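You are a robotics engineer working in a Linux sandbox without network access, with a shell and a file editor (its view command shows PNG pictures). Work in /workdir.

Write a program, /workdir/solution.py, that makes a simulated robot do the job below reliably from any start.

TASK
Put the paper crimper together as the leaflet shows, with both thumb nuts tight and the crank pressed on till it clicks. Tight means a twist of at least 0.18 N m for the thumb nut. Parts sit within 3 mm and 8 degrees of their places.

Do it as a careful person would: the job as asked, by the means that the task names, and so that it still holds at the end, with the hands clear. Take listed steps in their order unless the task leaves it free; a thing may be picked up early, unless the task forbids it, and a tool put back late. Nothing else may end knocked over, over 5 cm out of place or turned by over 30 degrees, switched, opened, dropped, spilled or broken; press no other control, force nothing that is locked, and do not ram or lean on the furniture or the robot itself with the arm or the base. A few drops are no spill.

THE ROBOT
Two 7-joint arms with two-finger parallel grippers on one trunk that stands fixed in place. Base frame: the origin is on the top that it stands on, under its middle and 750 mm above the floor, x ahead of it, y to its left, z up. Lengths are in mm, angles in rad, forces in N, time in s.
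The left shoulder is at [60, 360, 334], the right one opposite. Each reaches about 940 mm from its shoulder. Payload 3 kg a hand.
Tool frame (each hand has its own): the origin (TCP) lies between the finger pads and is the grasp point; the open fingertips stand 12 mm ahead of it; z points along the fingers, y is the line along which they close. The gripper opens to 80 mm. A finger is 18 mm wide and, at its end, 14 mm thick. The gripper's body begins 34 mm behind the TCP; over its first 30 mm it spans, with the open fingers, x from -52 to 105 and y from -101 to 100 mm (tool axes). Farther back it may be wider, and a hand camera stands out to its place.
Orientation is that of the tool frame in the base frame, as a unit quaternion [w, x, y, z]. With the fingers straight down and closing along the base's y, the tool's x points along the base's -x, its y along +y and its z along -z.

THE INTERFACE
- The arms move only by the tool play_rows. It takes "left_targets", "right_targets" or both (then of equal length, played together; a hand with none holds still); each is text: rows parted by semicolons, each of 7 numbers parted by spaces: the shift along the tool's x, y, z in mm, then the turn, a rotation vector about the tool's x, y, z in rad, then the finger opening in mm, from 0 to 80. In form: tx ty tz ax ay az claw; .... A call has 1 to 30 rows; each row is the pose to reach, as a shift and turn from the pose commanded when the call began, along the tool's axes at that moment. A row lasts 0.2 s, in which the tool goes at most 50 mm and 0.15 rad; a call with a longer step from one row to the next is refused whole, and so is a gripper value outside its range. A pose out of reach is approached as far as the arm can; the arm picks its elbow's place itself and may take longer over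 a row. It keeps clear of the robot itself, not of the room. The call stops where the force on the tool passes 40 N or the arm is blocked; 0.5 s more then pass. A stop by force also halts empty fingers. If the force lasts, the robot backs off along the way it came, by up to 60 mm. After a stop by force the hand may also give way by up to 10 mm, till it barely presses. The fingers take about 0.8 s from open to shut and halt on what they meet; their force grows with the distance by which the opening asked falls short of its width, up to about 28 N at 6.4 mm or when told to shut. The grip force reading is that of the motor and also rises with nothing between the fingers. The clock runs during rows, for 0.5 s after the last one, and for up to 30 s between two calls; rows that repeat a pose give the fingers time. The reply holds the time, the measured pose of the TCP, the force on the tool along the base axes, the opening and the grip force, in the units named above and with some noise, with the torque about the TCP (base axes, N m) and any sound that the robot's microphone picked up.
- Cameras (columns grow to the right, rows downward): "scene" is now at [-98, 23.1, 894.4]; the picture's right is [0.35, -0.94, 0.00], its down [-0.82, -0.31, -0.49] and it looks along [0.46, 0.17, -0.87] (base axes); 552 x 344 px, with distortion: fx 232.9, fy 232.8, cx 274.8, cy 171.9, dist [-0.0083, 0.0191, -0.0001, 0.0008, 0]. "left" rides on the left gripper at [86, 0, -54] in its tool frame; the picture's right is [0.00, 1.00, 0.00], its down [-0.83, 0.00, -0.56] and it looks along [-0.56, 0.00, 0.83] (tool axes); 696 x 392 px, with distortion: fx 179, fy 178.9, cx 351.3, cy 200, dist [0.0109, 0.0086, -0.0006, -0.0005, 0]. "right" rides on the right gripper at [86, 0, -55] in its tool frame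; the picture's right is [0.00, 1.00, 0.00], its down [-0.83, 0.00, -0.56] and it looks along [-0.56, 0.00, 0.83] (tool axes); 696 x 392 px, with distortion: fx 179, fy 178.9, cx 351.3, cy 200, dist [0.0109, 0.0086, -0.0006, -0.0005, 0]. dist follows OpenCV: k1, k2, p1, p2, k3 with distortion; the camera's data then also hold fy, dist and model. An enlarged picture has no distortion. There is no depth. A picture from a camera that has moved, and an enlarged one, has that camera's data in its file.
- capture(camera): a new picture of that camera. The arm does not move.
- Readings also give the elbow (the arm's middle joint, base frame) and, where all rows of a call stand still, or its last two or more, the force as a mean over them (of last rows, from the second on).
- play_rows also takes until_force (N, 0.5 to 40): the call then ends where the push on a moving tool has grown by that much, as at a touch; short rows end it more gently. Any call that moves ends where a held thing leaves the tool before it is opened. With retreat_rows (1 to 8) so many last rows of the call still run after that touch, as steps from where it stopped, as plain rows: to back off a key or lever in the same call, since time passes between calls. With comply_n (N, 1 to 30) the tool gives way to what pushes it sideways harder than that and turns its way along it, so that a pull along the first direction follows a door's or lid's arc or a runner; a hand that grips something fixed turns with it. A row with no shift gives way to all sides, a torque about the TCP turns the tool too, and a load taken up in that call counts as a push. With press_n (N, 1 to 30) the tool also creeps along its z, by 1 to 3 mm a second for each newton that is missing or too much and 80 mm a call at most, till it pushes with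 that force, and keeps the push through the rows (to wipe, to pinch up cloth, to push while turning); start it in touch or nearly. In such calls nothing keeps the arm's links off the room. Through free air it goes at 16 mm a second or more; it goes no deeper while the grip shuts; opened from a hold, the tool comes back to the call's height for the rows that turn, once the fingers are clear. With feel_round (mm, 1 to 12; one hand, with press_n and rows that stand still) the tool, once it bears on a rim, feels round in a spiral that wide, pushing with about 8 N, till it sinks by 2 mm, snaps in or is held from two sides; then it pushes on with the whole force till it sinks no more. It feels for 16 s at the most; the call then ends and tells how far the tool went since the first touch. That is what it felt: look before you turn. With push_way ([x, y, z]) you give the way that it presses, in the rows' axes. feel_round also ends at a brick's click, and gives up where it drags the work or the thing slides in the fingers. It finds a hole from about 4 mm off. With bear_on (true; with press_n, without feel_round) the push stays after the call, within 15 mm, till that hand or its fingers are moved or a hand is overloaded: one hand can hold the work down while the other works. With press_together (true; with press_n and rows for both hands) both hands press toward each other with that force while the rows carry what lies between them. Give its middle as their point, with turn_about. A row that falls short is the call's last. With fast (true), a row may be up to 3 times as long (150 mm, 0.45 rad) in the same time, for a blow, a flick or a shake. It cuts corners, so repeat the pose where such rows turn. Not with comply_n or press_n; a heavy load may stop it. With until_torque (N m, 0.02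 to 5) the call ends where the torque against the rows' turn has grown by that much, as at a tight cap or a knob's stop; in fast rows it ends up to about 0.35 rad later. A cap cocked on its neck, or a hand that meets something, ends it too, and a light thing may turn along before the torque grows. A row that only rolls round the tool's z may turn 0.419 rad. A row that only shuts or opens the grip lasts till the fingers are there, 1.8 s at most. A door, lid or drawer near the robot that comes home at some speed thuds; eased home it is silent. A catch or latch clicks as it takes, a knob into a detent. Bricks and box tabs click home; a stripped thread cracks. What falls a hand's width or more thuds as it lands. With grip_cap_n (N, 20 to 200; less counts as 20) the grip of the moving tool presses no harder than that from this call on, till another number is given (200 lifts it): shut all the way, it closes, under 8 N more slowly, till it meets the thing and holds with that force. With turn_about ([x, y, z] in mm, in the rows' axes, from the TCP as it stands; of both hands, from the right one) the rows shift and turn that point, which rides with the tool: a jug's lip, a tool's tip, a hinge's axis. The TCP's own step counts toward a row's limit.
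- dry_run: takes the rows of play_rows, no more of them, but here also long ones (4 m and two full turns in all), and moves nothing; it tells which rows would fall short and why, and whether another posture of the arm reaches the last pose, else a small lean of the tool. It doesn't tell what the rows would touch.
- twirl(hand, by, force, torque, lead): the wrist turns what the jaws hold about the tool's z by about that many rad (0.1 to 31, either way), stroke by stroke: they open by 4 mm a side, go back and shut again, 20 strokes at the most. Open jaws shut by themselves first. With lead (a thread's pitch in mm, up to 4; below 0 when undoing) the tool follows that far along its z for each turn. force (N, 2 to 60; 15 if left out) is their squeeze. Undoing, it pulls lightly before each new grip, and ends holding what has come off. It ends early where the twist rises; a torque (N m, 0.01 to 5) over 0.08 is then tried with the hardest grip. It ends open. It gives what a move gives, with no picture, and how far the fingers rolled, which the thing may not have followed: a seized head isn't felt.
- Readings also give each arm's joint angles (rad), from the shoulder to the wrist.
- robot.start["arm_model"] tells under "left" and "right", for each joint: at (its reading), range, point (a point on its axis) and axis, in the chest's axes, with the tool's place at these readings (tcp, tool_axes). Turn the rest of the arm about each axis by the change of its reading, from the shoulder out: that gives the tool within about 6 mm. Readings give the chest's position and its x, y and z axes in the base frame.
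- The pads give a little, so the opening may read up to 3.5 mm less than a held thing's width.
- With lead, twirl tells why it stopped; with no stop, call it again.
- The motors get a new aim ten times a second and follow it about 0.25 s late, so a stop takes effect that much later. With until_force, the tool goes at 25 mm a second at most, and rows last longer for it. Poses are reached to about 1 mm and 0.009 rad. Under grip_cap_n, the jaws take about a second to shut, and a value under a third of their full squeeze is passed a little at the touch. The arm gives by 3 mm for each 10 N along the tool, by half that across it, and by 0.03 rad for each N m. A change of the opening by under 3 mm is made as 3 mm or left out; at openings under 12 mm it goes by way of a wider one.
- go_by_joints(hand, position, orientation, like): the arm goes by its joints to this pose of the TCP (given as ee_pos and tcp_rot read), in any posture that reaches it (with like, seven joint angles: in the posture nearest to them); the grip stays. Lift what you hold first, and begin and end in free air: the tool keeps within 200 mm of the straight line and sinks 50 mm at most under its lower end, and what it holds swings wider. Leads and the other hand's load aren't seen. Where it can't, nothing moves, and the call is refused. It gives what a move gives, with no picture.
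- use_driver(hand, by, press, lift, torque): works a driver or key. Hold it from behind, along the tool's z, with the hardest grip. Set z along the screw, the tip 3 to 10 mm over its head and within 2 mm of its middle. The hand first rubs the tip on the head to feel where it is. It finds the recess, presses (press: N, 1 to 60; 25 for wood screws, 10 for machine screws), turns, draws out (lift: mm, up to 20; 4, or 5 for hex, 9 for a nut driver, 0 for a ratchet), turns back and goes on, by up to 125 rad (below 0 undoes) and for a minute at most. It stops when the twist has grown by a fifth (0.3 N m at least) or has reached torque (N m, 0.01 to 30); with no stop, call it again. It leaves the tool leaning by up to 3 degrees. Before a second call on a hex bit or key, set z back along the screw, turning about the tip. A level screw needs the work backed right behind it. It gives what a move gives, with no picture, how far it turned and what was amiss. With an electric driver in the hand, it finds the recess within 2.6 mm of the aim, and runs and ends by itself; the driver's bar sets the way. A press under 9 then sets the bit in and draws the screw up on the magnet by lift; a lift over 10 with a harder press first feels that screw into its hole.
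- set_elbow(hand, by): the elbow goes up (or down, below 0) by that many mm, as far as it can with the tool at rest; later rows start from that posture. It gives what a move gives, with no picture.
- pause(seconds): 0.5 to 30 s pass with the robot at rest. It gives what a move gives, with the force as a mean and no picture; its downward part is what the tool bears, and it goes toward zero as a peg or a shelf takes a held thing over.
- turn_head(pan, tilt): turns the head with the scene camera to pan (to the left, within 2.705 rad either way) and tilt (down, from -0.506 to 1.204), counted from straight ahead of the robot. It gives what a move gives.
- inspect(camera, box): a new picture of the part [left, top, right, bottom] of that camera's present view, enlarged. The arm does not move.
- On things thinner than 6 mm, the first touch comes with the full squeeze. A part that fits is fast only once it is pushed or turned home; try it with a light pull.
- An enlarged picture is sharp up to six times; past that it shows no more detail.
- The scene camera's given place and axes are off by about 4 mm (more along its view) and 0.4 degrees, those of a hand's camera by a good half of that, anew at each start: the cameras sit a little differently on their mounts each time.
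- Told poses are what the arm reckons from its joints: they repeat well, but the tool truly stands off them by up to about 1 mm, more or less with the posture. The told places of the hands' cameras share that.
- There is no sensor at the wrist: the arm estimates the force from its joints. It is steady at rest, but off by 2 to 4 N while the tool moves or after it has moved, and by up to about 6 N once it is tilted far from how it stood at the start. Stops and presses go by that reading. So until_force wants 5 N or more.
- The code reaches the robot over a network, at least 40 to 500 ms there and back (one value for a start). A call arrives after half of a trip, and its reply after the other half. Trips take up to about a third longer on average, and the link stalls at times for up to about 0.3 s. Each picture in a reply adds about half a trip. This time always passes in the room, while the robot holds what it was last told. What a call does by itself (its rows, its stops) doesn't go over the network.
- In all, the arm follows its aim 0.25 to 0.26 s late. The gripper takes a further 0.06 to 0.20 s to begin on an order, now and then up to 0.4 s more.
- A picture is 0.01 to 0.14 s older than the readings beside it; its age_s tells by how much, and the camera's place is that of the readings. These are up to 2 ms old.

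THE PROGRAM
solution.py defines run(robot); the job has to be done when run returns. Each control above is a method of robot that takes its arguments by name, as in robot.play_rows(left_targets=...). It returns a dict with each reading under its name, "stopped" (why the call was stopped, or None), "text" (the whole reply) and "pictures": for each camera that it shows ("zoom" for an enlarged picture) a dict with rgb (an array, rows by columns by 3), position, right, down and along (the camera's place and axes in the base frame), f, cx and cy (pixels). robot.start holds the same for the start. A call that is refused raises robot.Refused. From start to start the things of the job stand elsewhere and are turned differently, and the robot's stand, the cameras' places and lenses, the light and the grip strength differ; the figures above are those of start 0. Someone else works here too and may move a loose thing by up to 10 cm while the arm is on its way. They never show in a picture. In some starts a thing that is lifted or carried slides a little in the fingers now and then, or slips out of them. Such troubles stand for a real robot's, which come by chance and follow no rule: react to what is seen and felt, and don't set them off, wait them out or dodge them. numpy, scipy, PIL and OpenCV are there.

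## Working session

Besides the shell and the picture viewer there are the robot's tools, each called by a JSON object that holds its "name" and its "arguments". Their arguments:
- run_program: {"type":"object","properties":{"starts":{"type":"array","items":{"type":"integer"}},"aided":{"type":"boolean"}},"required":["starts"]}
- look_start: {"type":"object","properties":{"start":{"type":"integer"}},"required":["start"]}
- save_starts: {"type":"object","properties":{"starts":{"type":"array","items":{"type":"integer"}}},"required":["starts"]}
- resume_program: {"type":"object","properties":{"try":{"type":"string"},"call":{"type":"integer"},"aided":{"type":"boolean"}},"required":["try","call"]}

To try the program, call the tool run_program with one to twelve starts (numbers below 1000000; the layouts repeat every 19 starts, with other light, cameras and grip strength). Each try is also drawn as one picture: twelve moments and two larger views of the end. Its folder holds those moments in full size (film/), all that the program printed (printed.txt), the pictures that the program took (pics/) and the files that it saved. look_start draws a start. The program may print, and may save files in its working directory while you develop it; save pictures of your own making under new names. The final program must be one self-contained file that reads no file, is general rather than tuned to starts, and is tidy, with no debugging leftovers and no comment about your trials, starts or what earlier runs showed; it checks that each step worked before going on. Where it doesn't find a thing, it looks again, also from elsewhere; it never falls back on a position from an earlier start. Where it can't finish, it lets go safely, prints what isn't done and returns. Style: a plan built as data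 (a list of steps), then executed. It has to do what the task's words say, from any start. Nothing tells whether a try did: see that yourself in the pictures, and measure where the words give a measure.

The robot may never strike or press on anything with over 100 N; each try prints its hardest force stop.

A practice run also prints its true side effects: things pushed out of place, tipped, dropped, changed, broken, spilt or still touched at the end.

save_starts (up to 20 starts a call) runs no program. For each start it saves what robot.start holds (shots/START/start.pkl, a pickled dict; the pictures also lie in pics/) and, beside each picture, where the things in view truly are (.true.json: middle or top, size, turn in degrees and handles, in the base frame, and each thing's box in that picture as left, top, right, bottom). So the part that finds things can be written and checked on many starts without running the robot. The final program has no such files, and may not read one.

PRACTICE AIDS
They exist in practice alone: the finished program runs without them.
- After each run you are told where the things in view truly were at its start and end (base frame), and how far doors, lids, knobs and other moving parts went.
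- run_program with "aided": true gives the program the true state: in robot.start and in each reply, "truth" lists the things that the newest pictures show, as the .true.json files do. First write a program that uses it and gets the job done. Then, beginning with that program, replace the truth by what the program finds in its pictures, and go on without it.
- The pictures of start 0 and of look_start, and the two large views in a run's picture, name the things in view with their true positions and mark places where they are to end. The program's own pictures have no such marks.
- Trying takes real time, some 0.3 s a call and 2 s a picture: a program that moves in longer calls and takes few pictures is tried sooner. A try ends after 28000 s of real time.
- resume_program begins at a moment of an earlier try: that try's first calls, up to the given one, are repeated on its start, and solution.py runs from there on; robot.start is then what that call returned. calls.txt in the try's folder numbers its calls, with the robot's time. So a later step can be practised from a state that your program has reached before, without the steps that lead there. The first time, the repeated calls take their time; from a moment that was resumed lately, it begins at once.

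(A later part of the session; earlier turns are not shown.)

{"name": "resume_program", "arguments": {"try": "017_start4", "call": 185, "aided": true}}

```text
start 4: the program ran to its end; ended at 385 s after 26 calls; force stops 1, the hardest at 40 N; side effects: none; picture: runs/018_start4/film.png
truly, at the start (base frame, mm): crimper base middle [304.0, 32.0, 38.0], turned -92.0 degrees; idler roller middle [230.0, 265.0, 30.0], turned 146.0 degrees; drive roller middle [251.0, 166.0, 38.0], turned -84.0 degrees; spacer sleeve middle [336.0, -244.0, 26.0], turned 3.0 degrees; spacer sleeve middle [355.0, -99.0, 26.0], turned -11.0 degrees; bridge plate middle [360.0, 245.0, 22.0], turned -90.0 degrees; thumb nut middle [216.0, -157.0, 13.0], turned 156.0 degrees; thumb nut middle [276.0, -250.0, 13.0], turned -19.0 degrees; crank middle [406.0, -224.0, 12.0], turned 45.0 degrees; glue nozzle middle [530.0, -395.0, 169.0], turned to 120.0 degrees (shut 0.0, open 120.0); glue bottle collar middle [530.0, -395.0, 150.0], turned -128.0 degrees; crimper leaflet middle [539.0, 44.0, 133.0], turned -93.0 degrees; glue bottle middle [530.0, -395.0, 78.0], turned -128.0 degrees; narrow three-petal cone middle [650.0, -360.0, 27.0], its own corners [[624.0, -332.0, 2.0], [638.0, -398.0, 2.0], [675.0, -388.0, 2.0], [680.0, -333.0, 1.0]], 67% lying open; flattened three-petal cone middle [650.0, -260.0, 12.0], its own corners [[642.0, -239.0, 1.0], [615.0, -288.0, 0.0], [701.0, -304.0, 5.0], [647.0, -239.0, 3.0]], 64% lying open; wide three-petal cone middle [650.0, -460.0, 18.0], its own corners [[614.0, -426.0, 16.0], [622.0, -500.0, 9.0], [641.0, -500.0, 30.0], [675.0, -454.0, 3.0]], 52% lying open
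truly, at the end (base frame, mm): crimper base middle [290.0, 54.0, 38.0], turned -99.0 degrees; idler roller middle [293.0, 75.0, 41.0], turned 107.0 degrees; drive roller middle [286.0, 33.0, 49.0], turned -61.0 degrees; spacer sleeve middle [280.0, -9.0, 36.0], turned -19.0 degrees; bridge plate middle [289.0, 54.0, 59.0], turned -99.0 degrees; thumb nut middle [299.0, 117.0, 71.0], turned -31.0 degrees; thumb nut middle [304.0, -73.0, 10.0], turned 111.0 degrees; crank middle [406.0, -224.0, 12.0], turned 45.0 degrees; fittings board middle [302.0, -169.0, 12.0], turned -95.0 degrees; crimper leaflet middle [539.0, 44.0, 133.0], turned -93.0 degrees; roller board middle [315.0, 245.0, 11.0], turned -90.0 degrees; glue bottle middle [530.0, -395.0, 78.0], turned -128.0 degrees; flattened three-petal cone middle [650.0, -260.0, 12.0], its own corners [[642.0, -239.0, 1.0], [615.0, -288.0, 0.0], [701.0, -304.0, 5.0], [647.0, -239.0, 3.0]], 64% lying open; glue bottle collar middle [530.0, -395.0, 150.0], turned -128.0 degrees; glue nozzle middle [530.0, -395.0, 169.0], turned to 120.0 degrees (shut 0.0, open 120.0)
truly, parts that move: glue nozzle turns from 0 (shut) to 120 (open) degrees: 120 at the start, 120 to 120 on the way, 120 at the end
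 [-0.4 -0.1 -0.7] [0.1  0.06 0.32] F [-1.9, 0.8, 0.2] T [-0.07, -0.26, 0.08] w 25.5 34.6 t 350.4  
l feel [303.8 -38.7  79.1]  F [-0.1, 0.7, 2.4] T [-0.07, 0.03, 0.06] w 25.5 35.3 t 359.5 stopped in row 2 (left hand): it sank and bears again, or is held from two sides; the commanded pose is now th ['the left tool went since the first touch: [0.6, -5.9, -8.4]']
stopped in row 2 (left hand): it sank and bears again, or is held from two sides; the commanded pose is now the measured one
   TRUE [('crimper base', [302.0, 43.0, 38.0], -90.0, 0, None), ('thumb nut', [302.0, 107.0, 71.0], -22.0, 0, None), ('thumb nut', [304.0, -39.0, 70.0], 126.0, 1, None)]
l roll [301.2 -39.   79. ]  F [-0.8, 1.6, 2.8] T [-0.2, -0.11, 0.07] w 25.5 34.8 t 361.2 stopped in row 3 (left hand): the torque grew by the amount asked; the commanded pose is now the measured one 
l grip [301.2 -39.   79. ]  F [-0.7, 1.3, 2.0] T [-0.22, -0.11, 0.06] w 36.4 0.0 t 362.6  
l back [301.  -39.7  79. ]  F [2.9, 0.3, 1.0] T [-0.09, 0.34, 0.03] w 36.4 0.1 t 364.4  ["left hand out of reach, approached as far as the arm can: row 5 (row 5: the arm would meet the robot's body; short by 0.0 mm and 0.314 rad)"]
l grip [301.  -39.7  78.9]  F [3.0, 0.5, 1.0] T [-0.11, 0.35, 0.03] w 0.0 24.9 t 365.8  
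   TRUE [('crimper base', [307.0, 42.0, 38.0], -85.0, 0, None), ('thumb nut', [302.0, 106.0, 71.0], -18.0, 0, None), ('thumb nut', [304.0, -73.0, 10.0], 111.0, 37, None)]
l roll [301.4 -39.9  78.3]  F [0.6, 2.1, -0.9] T [-0.28, 0.09, 0.08] w 0.0 24.4 t 369.5  
l grip [300.6 -42.5  78.7]  F [-0.6, -6.9, -0.5] T [-0.1, 0.13, 0.04] w 35.0 0.0 t 370.9  
l back [301.  -39.5  78.5]  F [0.1, 1.1, -0.6] T [-0.04, -0.01, 0.01] w 36.0 0.0 t 374.1  
l grip [301.  -39.6  78.4]  F [0.1, 1.3, -0.8] T [-0.07, 0.0, 0.02] w 0.0 27.2 t 375.6  
   TRUE [('crimper base', [291.0, 54.0, 38.0], -98.0, 0, None), ('thumb nut', [299.0, 118.0, 71.0], -30.0, 0, None), ('thumb nut', [304.0, -73.0, 10.0], 111.0, 37, None)]
l roll [301.2 -39.5  76.9]  F [2.6, 0.1, -0.5] T [-0.07, 0.25, 0.07] w 0.0 27.3 t 378.9  
l grip [301.2 -39.6  76.9]  F [2.3, 0.3, -0.7] T [-0.12, 0.2, 0.08] w 36.0 0.0 t 380.3  
l back [300.6 -39.9  77. ]  F [0.4, 0.1, 1.6] T [0.01, 0.11, 0.08] w 36.0 0.0 t 383.5  
l grip [300.7 -39.9  76.8]  F [0.3, 0.6, 1.3] T [-0.03, 0.07, 0.08] w 0.0 27.3 t 384.9  
   TRUE [('crimper base', [290.0, 54.0, 38.0], -99.0, 0, None), ('thumb nut', [299.0, 117.0, 71.0], -31.0, 0, None), ('thumb nut', [304.0, -73.0, 10.0], 111.0, 37, None)]
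```

```bash
cd /workdir; cut -c1-330 runs/018_start4/printed.txt | head -12
```

```text
l twirl [302.4 107.4  80. ]  F [-0.5, 1.8, 1.9] T [0.01, -0.21, -0.01] w 25.5 20.9 t 334.4 the force on the tool passed its limit at 40 N (the readings are from after the stop); the commanded pose is n ['fingers rolled: 12.584', 'strokes: 5']
    the force on the tool passed its limit at 40 N (the readings are from after the stop); the commanded pose is now the measured one
   TRUE [('crimper base', [302.0, 42.0, 38.0], -90.0, 0, None), ('thumb nut', [302.0, 106.0, 71.0], -22.0, 0, None)]
l move [ 276.8 -249.3   22.3] err [ 0.8  0.7 -0.3] [-0.   -0.16  0.2 ] F [0.6, -0.3, -0.1] T [-0.03, 0.02, 0.08] w 43.8 0.1 t 342.6  
l grip [ 276.7 -249.2   22.3]  F [0.4, -0.5, 0.1] T [-0.01, 0.02, 0.08] w 25.5 34.9 t 344.0  
l move [303.  -32.   94.3] err [-0.4 -0.1 -0.7] [0.1  0.06 0.32] F [-1.9, 0.8, 0.2] T [-0.07, -0.26, 0.08] w 25.5 34.6 t 350.4  
l feel [303.8 -38.7  79.1]  F [-0.1, 0.7, 2.4] T [-0.07, 0.03, 0.06] w 25.5 35.3 t 359.5 stopped in row 2 (left hand): it sank and bears again, or is held from two sides; the commanded pose is now th ['the left tool went since the first touch: [0.6, -5.9, -8.4]']
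stopped in row 2 (left hand): it sank and bears again, or is held from two sides; the commanded pose is now the measured one
   TRUE [('crimper base', [302.0, 43.0, 38.0], -90.0, 0, None), ('thumb nut', [302.0, 107.0, 71.0], -22.0, 0, None), ('thumb nut', [304.0, -39.0, 70.0], 126.0, 1, None)]
l roll [301.2 -39.   79. ]  F [-0.8, 1.6, 2.8] T [-0.2, -0.11, 0.07] w 25.5 34.8 t 361.2 stopped in row 3 (left hand): the torque grew by the amount asked; the commanded pose is now the measured one 
l grip [301.2 -39.   79. ]  F [-0.7, 1.3, 2.0] T [-0.22, -0.11, 0.06] w 36.4 0.0 t 362.6  
l back [301.  -39.7  79. ]  F [2.9, 0.3, 1.0] T [-0.09, 0.34, 0.03] w 36.4 0.1 t 364.4  ["left hand out of reach, approached as far as the arm can: row 5 (row 5: the arm would meet the robot's body; short by 0.0 mm and 0.314 rad)"]
```

```bash
cd /workdir; ls; ls src dev runs
```

```text
dev
pics
runs
shots
solution.py
src
start0
dev:
all0.png
all1.png
env.py
exp1.py
exp2.py
exp3.py
exp4.py
exp5.py
exp6.py
exp_lib.py
eyes.pkl
kin.py
lay.py
lib0.py
lib1.py
m1.png
m2.png
measure.py
measure2.py
measure3.py
measure4.py
measure5.py
mkdata.py
mont.py
mosaic.py
show.py
survey.pkl
t1.py
t2.py
t3.py
t4.py
vis0.py

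runs:
002_start1
003_start1
004_start1
005_start2
006_start2
007_start16
007_start8
007_start9
008_start7
009_start7
010_start7
011_start7
012_start0
012_start1
012_start2
012_start3
012_start4
012_start5
012_start6
012_start7
012_start8
012_start9
013_start10
013_start11
013_start12
013_start13
013_start14
013_start15
013_start17
013_start18
014_start4
015_start4
016_start4
017_start4
018_start4

src:
10_geometry.py
20_shapes.py
30_vision.py
50_arm.py
```

```bash
cd /workdir; cat src/10_geometry.py src/20_shapes.py
```

```text
import cv2
import numpy as np
from numpy.linalg import inv, norm
from scipy.spatial.transform import Rotation

UP = np.array([0.0, 0.0, 1.0])


# ---------------------------------------------------------------- poses (4 x 4, mm)

def pose(position=(0, 0, 0), rotation=np.eye(3)):
    T = np.eye(4)
    T[:3, :3], T[:3, 3] = rotation, position
    return T


def shift(x=0.0, y=0.0, z=0.0):
    return pose((x, y, z))


def turn(axis, degrees):
    return pose(rotation=Rotation.from_euler(axis, degrees, degrees=True).as_matrix())


def twist(v):
    return pose(v[:3], Rotation.from_rotvec(v[3:]).as_matrix())


def untwist(T):
    return np.r_[T[:3, 3], Rotation.from_matrix(T[:3, :3]).as_rotvec()]


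def carry(T, points):
    return np.asarray(points, float) @ T[:3, :3].T + T[:3, 3]


def heading(T):
    """Direction of the x axis seen from above, in degrees."""
    return np.degrees(np.arctan2(T[1, 0], T[0, 0]))


def lean(T):
    """Angle of the z axis from the vertical, in degrees."""
    return np.degrees(np.arccos(np.clip(T[2, 2], -1, 1)))


def wrap(angle, period=360.0):
    return (angle + period / 2) % period - period / 2


def downward(position, yaw, pitch=0.0):
    """Tool pose with the fingers down; a positive pitch raises the hand's camera."""
    return pose(position) @ turn('z', yaw) @ turn('y', 180 + pitch)


# ---------------------------------------------------------------- shapes of the things

def ring(x, y, z, radius, count=32):
    """Outline samples: rows of a point and the tangent there."""
    a = np.arange(count) * 2 * np.pi / count
    c, s, o = np.cos(a), np.sin(a), np.zeros(count)
    return np.c_[x + radius * c, y + radius * s, z + o, -s, c, o]


def line(a, b, count, spare=0.08):
    a, b = np.array(a, float), np.array(b, float)
    along = np.linspace(spare, 1 - spare, count)[:, None]
    return np.c_[a + along * (b - a), np.tile((b - a) / norm(b - a), (count, 1))]


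def polygon(corners, z, count, spare=0.08):
    return np.vstack([line([*a, z], [*b, z], count, spare)
                      for a, b in zip(corners, np.roll(corners, -1, 0))])


def rectangle(x0, x1, y0, y1, z, count):
    return polygon(np.array([[x0, y0], [x1, y0], [x1, y1], [x0, y1]]), z, count)


def span(a, b, pitch):
    return np.linspace(a, b, int(np.ceil(abs(b - a) / pitch)) + 1)


class Shape:
    """A rigid thing: its visible edges, and its bulk as upright rods and boxes.

    A rod is (x, y, radius, foot, top), a box (x0, x1, y0, y1, z0, z1).
    The sides of the rods in `smooth` show as straight edges.
    """

    def __init__(self, edges, rods=(), boxes=(), smooth=()):
        self.edges = np.vstack(edges)
        self.rods, self.boxes, self.smooth = list(rods), list(boxes), list(smooth)
        skin = [self.edges[:, :3]]
        for x, y, radius, foot, top in self.rods:
            skin += [ring(x, y, z, radius, int(radius * 1.5) + 4)[:, :3] for z in span(foot, top, 7)]
        for x0, x1, y0, y1, z0, z1 in self.boxes:
            count = int(max(x1 - x0, y1 - y0) / 6) + 2
            skin += [rectangle(x0, x1, y0, y1, z, count)[:, :3] for z in (z0, z1)]
            skin.append([(x, y, z1) for x in span(x0, x1, 13) for y in span(y0, y1, 13)])
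        self.skin = np.vstack(skin)
        self.middle = (self.skin.min(0) + self.skin.max(0)) / 2

    def outline(self, eye):
        rows = [self.edges]
        for x, y, radius, foot, top in self.smooth:
            bearing = np.arctan2(eye[1] - y, eye[0] - x)
            half = np.arccos(min(radius / np.hypot(eye[0] - x, eye[1] - y), 1))
            for a in (bearing - half, bearing + half):
                at = x + radius * np.cos(a), y + radius * np.sin(a)
                rows.append(line([*at, foot], [*at, top], min(int((top - foot) / 2) + 2, 14)))
        return np.vstack(rows)

    def hides(self, eye, points, grow):
        """Which points lie behind the bulk, grown by so many mm, seen from the eye."""
        ray = points - eye
        ray[np.abs(ray) < 1e-9] = 1e-9
        hidden = np.zeros(len(points), bool)
        for x, y, radius, foot, top in self.rods:
            off = eye[:2] - (x, y)
            a, b = (ray[:, :2] ** 2).sum(1), ray[:, :2] @ off
            root = np.sqrt(np.maximum(b * b - a * (off @ off - (radius + grow) ** 2), 0))
            ends = (np.array([[foot - grow], [top + grow]]) - eye[2]) / ray[:, 2]
            enter = np.maximum((-b - root) / a, ends.min(0))
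            leave = np.minimum((-b + root) / a, ends.max(0))
            hidden |= (enter < leave) & (enter < 1) & (leave > 0)
        for box in self.boxes:
            low = (np.array(box[0::2]) - grow - eye) / ray
            high = (np.array(box[1::2]) + grow - eye) / ray
            enter, leave = np.minimum(low, high).max(1), np.maximum(low, high).min(1)
            hidden |= (enter < leave) & (enter < 1) & (leave > 0)
        return hidden


TEETH = 14
TOOTH = 360 / TEETH
PLATE_TOP, PIN_TOP, POST_TOP = 15.5, 35.0, 75.0
PIN_X, POST_X = 21.3, 65.0


def base_shape():
    """The x axis points from the white pin to the pink one."""
    edges = [rectangle(-82.1, 82.1, -42.2, 42.2, PLATE_TOP - 0.1, 16),
             rectangle(-82.4, 82.4, -42.4, 42.4, 0.6, 16)]
    rods = []
    for side in (-1, 1):
        edges += [ring(side * PIN_X, 0, PLATE_TOP + 0.05, 16.75, 48),
                  ring(side * PIN_X, 0, PLATE_TOP + 0.6, 8, 20),
                  ring(side * PIN_X, 0, PIN_TOP, 3, 16), ring(side * POST_X, 0, POST_TOP, 3, 20)]
        rods += [(side * PIN_X, 0, 4, PLATE_TOP + 1, PIN_TOP - 1),
                 (side * POST_X, 0, 4, PLATE_TOP + 1, POST_TOP - 1)]
    return Shape(edges, rods, [(-82.1, 82.1, -42.2, 42.2, 0.6, PLATE_TOP - 0.1)], rods)


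def roller_shape(height):
    """A tooth points along x."""
    corners = np.array([(r * np.cos(a + w / r), r * np.sin(a + w / r))
                        for a in np.radians(TOOTH * np.arange(TEETH))
                        for r, w in ((17.4, -2.7), (24, -1.05), (24, 1.05), (17.4, 2.7))])
    shaft = (0, 0, 4, 37, height - 1)
    edges = [polygon(corners, 36, 2, 0.3), polygon(corners, 0, 2, 0.3), ring(0, 0, height, 2.8, 16)]
    return Shape(edges, [(0, 0, 22.5, 0.5, 35), (0, 0, 17.4, 0, 36), shaft], smooth=[shaft])


def sleeve_shape():
    body = (0, 0, 9, 0.8, 38.2)
    edges = [ring(0, 0, 0.8, 9), ring(0, 0, 38.2, 9), ring(0, 0, 0.6, 4.45, 20),
             ring(0, 0, 38.4, 4.45, 20)]
    return Shape(edges, [body], smooth=[body])


def bridge_shape():
    edges = [rectangle(-77.8, 77.8, -13.9, 13.9, z, 14) for z in (0.1, 7.9)]
    edges += [ring(x, 0, z, 4.7, 20) for x in (-POST_X, -PIN_X, PIN_X, POST_X) for z in (0.1, 7.9)]
    return Shape(edges, boxes=[(-77.8, 77.8, -13.9, 13.9, 0.1, 7.9)])


def nut_shape():
    wheel, boss = (0, 0, 13.9, 5.3, 13.8), (0, 0, 8, 0.2, 5.3)
    edges = [ring(0, 0, 13.8, 13.9, 48), ring(0, 0, 5.3, 13.9, 48), ring(0, 0, 0.2, 8, 24),
             ring(0, 0, 13.8, 4.3, 20), ring(0, 0, 0.2, 4.3, 20)]
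    return Shape(edges, [wheel, boss], smooth=[wheel])


def crank_shape():
    """The hub stands on the origin, the arm runs along x to the knob."""
    hub, knob = (0, 0, 9, 0.5, 25.3), (35.2, 0, 8, 32, 46)
    edges = [ring(0, 0, 0.3, 8.8), ring(0, 0, 14, 9), ring(0, 0, 25.7, 8.6),
             ring(35.2, 0, 47.6, 7.1)]
    for z in (18.7, 25.2):
        edges += [line([10, y, z], [41.5, y, z], 10) for y in (-5.3, 5.3)]
        edges.append(line([41.9, -5, z], [41.9, 5, z], 3))
    return Shape(edges, [hub, knob, (35.2, 0, 5, 25.5, 32), (35.2, 0, 7.1, 46, 47.6)],
                 [(0, 41.9, -5.3, 5.3, 18.7, 25.2)], [hub, knob])


def board_shape(pegs, blocks):
    edges = [rectangle(-90, 90, -100, 100, 5.8, 24)]
    edges += [ring(x, y, top, radius, 12) for x, y, radius, _, top in pegs]
    edges += [rectangle(*block[:4], block[5], 2) for block in blocks]
    return Shape(edges, pegs, [(-90, 90, -100, 100, 0, 5.8)] + blocks, pegs)


def finger_shape(opening):
    """The fingers and the gripper's body in the tool frame; the edges are those of the pads."""
    edges, boxes = [], [(-22, 22, -101, 101, -100, -34)]
    for side in (-1, 1):
        inner, outer = side * (opening / 2 + 1.5), side * (opening / 2 + 9.75)
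        edges += [line([x, inner, z], [x, outer, z], 8, 0.15)
                  for x, z in ((8.85, PAD_BACK), (-8.85, PAD_BACK), (8.7, PAD_BACK + 15.5))]
        edges.append(line([8.85, outer, PAD_BACK], [8.7, outer, PAD_BACK + 15.5], 12))
        for near, far, z0, z1 in ((0, 14, PAD_BACK, 12), (8, 21, -16, PAD_BACK), (14, 28, -34, -14)):
            ys = sorted(side * (opening / 2 + y) for y in (near, far))
            boxes.append((-8.7, 8.7, *ys, z0, z1))
    return Shape(edges, boxes=boxes)


PAD_BACK = -5.0
SHAPES = {
    'base': base_shape(),
    'idler roller': roller_shape(48.2),
    'drive roller': roller_shape(63.2),
    'sleeve': sleeve_shape(),
    'bridge': bridge_shape(),
    'thumb nut': nut_shape(),
    'crank': crank_shape(),
    'roller board': board_shape(
        [(x, -50.5, 3.4, 6, 21) for x in (-48, 48)],
        [(x - 4, x + 4, y, y + 7, 6, 22) for x in (-40, 40) for y in (23, 60)]),
    'fittings board': board_shape(
        [(-50, -70, 3.2, 6, 22), (35, -70, 3.2, 6, 22), (-50, -3, 2.9, 6, 15),
         (35, -3, 2.9, 6, 15), (-35, 65, 3, 6, 18)], [(-5, 3, 59, 71, 6, 24)]),
}
```

```bash
cd /workdir; cat src/30_vision.py src/50_arm.py
```

```text
# ---------------------------------------------------------------- fitting shapes to pictures

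class View:
    """An undistorted picture and the pose of its camera (x right, y down, z along)."""

    def __init__(self, picture, mount_error):
        axes = np.c_[picture['right'], picture['down'], picture['along']]
        self.told = pose(picture['position'], Rotation.from_matrix(axes).as_matrix())
        self.pose = self.told @ mount_error
        self.f, self.centre = picture['f'], np.array([picture['cx'], picture['cy']])
        self.rgb = picture['rgb']
        self.size = np.array(self.rgb.shape[1::-1])
        lab = cv2.cvtColor(self.rgb.astype(np.float32) / 255, cv2.COLOR_RGB2Lab)
        self.lab = cv2.GaussianBlur(lab, (0, 0), 0.9) * np.float32([1, 1.3, 1.3])
        self.screens = []

    def project(self, points):
        d = (points - self.pose[:3, 3]) @ self.pose[:3, :3]
        return self.f * d[..., :2] / np.maximum(d[..., 2:], 1) + self.centre

    def holds(self, pixels):
        return ((pixels > 3) & (pixels < self.size - 4)).all(-1)

    def seen(self, shape, T, around=()):
        """The outline points of a shape that show in the picture, their pixels and normals."""
        eye = self.pose[:3, 3]
        own = carry(inv(T), eye)
        rows = shape.outline(own)
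        rows = rows[~shape.hides(own, rows[:, :3], -0.15)]
        points = carry(T, rows[:, :3])
        pixels = self.project(points)
        shown = self.holds(pixels)
        for other, place in [*around, *self.screens]:
            if other.edges is not shape.edges or not np.allclose(place, T):
                back = inv(place)
                shown &= ~other.hides(carry(back, eye), carry(back, points), 0.6)
        along = self.project(points + 0.05 * rows[:, 3:] @ T[:3, :3].T) - pixels
        normals = along[:, ::-1] * [-1, 1] / np.maximum(norm(along, axis=1), 1e-9)[:, None]
        return points[shown], pixels[shown], normals[shown]

    def nearest_edges(self, pixels, normals, reach):
        """Signed distance in pixels along each normal to the likeliest edge, and its contrast."""
        steps = np.arange(-np.ceil(reach) - 2, np.ceil(reach) + 3)
        rungs = pixels[:, None] + steps[:, None] * normals[:, None]
        aside = normals[:, None, ::-1] * [1, -1]
        profile = sum(sample(self.lab, rungs + k * aside) for k in (-1.2, 0, 1.2)) / 3
        slope = norm(profile[:, 2:] - profile[:, :-2], axis=2) / 2
        before, at, after = slope[:, :-2], slope[:, 1:-1], slope[:, 2:]
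        merit = (at >= before) * (at >= after) * np.sqrt(at) * np.exp(-(steps[2:-2] / reach) ** 2)
        best = np.arange(len(pixels)), merit.argmax(1)
        a, b, c = before[best], at[best], after[best]
        found = merit[best] > 0
        fine = found * 0.5 * (a - c) / np.minimum(a - 2 * b + c, -1e-6)
        return steps[2:-2][best[1]] + fine, b * found

    def misfit(self, shape, T, around, reach):
        """For each outline point: its place, its pull in mm, the pull's direction and weight."""
        points, pixels, normals = self.seen(shape, T, around)
        if not len(points):
            return points, np.zeros(0), points, np.zeros(0)
        scale = self.f / ((points - self.pose[:3, 3]) @ self.pose[:3, 2])
        reach = max(reach, 1.5 / scale.mean())
        off, contrast = self.nearest_edges(pixels, normals, min(reach * scale.mean(), 60))
        ways = np.c_[normals, -(normals * (pixels - self.centre)).sum(1) / self.f]
        pull = off / scale
        weight = np.clip((contrast - 0.6) / 1.6, 0, 1) / (1 + (2.5 * pull / reach) ** 2)
        return points, pull, ways @ self.pose[:3, :3].T, weight


def sample(image, pixels):
    pixels = pixels.astype(np.float32)
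    return cv2.remap(image, pixels[..., 0], pixels[..., 1], cv2.INTER_LINEAR,
                     borderMode=cv2.BORDER_REPLICATE)


def lever(points, ways, frame):
    """How far each point moves along its way for a small twist of the frame."""
    R = frame[:3, :3]
    return np.c_[ways @ R, np.cross(points - frame[:3, 3], ways) @ R]


def fit(views, shape, T, slack, around=(), reach=3.0, axes=np.eye(3)):
    """Pulls the shape's outline onto the edges in the views.

    `slack` tells how far T may be off: along the axes in mm, then about them in degrees.
    """
    stiffness = (0.6 / (np.array(slack) * [1, 1, 1, *np.radians([1, 1, 1])])) ** 2
    frame = pose(carry(T, shape.middle), axes)
    start, moved = inv(frame) @ T, np.zeros(6)
    for reach in np.geomspace(reach, 0.5, 8):
        A, b = np.diag(stiffness), -stiffness * moved
        for view in views:
            points, pull, ways, weight = view.misfit(shape, T, around, reach)
            J = lever(points, ways, frame @ pose(moved[:3]))
            A, b = A + J.T @ (J * weight[:, None]), b + J.T @ (weight * pull)
        step = np.linalg.solve(A, b)
        moved = untwist(pose(moved[:3] + step[:3], (twist(step) @ twist(moved))[:3, :3]))
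        T = frame @ twist(moved) @ start
    return T


def support(views, shape, T, around=()):
    """The share of the shape's outline that lies on edges in the views."""
    weights = [view.misfit(shape, T, around, 0.9)[3] for view in views]
    return sum(w.sum() for w in weights) / max(sum(len(w) for w in weights), 25)


def fit_mount(base_views, base, around, finger_views):
    """How a hand's camera truly sits, from views of the base and of the hand's own pads."""
    error = np.eye(4)
    stiffness = np.r_[1e-3, 1e-3, 0.3, 2e3, 2e3, 1e-3, [0.1] * 3, [2e4] * 3]
    for reach in np.geomspace(4, 0.5, 12):
        A, b = np.diag(stiffness), np.zeros(12)
        b[6:] = -stiffness[6:] * untwist(error)
        subjects = [(view, SHAPES['base'], base, around, 1) for view in base_views]
        subjects += [(view, *view.screens[0], (), 0) for view in finger_views]
        for view, shape, T, others, loose in subjects:
            view.pose = view.told @ error
            points, pull, ways, weight = view.misfit(shape, T, others, reach)
            J = np.c_[loose * lever(points, ways, base), -lever(points, ways, view.pose)]
            A, b = A + J.T @ (J * weight[:, None]), b + J.T @ (weight * pull)
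        step = np.linalg.solve(A, b)
        base, error = base @ twist(step[:6]), error @ twist(step[6:])
    for view in [*base_views, *finger_views]:
        view.pose = view.told @ error
    return error, base


# ---------------------------------------------------------------- the arms

class Chain:
    """Kinematics of one arm, for many postures at once."""

    def __init__(self, start, side):
        model = start['arm_model'][side]
        chest = pose(start['chest position'], np.array(start['chest axes']).T)
        self.at = np.array(model['at'])
        self.low, self.high = np.array(model['range']).T
        self.points = carry(chest, model['point'])
        axes = np.array(model['axis']) @ chest[:3, :3].T
        self.axes = axes / norm(axes, axis=1)[:, None]
        self.skews = np.array([np.cross(np.eye(3), axis) for axis in self.axes])
        tool = Rotation.from_matrix(np.array(model['tool_axes']).T).as_matrix()
        self.tool = chest @ pose(model['tcp'], tool)

    def forward(self, q):
        """Tool poses, and a point on each joint's axis and that axis."""
        T = np.tile(np.eye(4), (len(q), 1, 1))
        points, axes = np.empty((2, len(q), 7, 3))
        for i, skew in enumerate(self.skews):
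            R = T[:, :3, :3]
            points[:, i], axes[:, i] = R @ self.points[i] + T[:, :3, 3], R @ self.axes[i]
            angle = (q[:, i] - self.at[i])[:, None, None]
            R = R @ (np.eye(3) + np.sin(angle) * skew + (1 - np.cos(angle)) * (skew @ skew))
            T[:, :3, :3], T[:, :3, 3] = R, points[:, i] - R @ self.points[i]
        return T @ self.tool, points, axes

    def solve(self, goals, q, rounds=45):
        """Postures near q that reach the goals, and their room to the joints' ends (or -1)."""
        middle, half = (self.low + self.high) / 2, (self.high - self.low) / 2
        for left in range(rounds, 0, -1):
            T, points, axes = self.forward(q)
            turns = Rotation.from_matrix(goals[:, :3, :3] @ T[:, :3, :3].transpose(0, 2, 1))
            error = np.c_[(goals - T)[:, :3, 3] / 300, turns.as_rotvec()]
            Jt = np.concatenate([np.cross(axes, T[:, None, :3, 3] - points) / 300, axes], 2)
            J = Jt.transpose(0, 2, 1)
            u = (q - middle) / half
            ease = -0.25 * (left > 6) * (u ** 5 + u * [0, 0, 0.5, 0, 0, 0, 0])
            rest = error[..., None] - J @ ease[..., None]
            step = ease + (Jt @ np.linalg.solve(J @ Jt + 1e-3 * np.eye(6), rest))[..., 0]
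            step *= 0.4 / np.maximum(np.abs(step).max(1, keepdims=True), 0.4)
            q = np.clip(q + step, self.low, self.high)
        room = np.minimum(q - self.low, self.high - q).min(1)
        return q, np.where(np.abs(error).max(1) < 0.004, room, -1.0)
```

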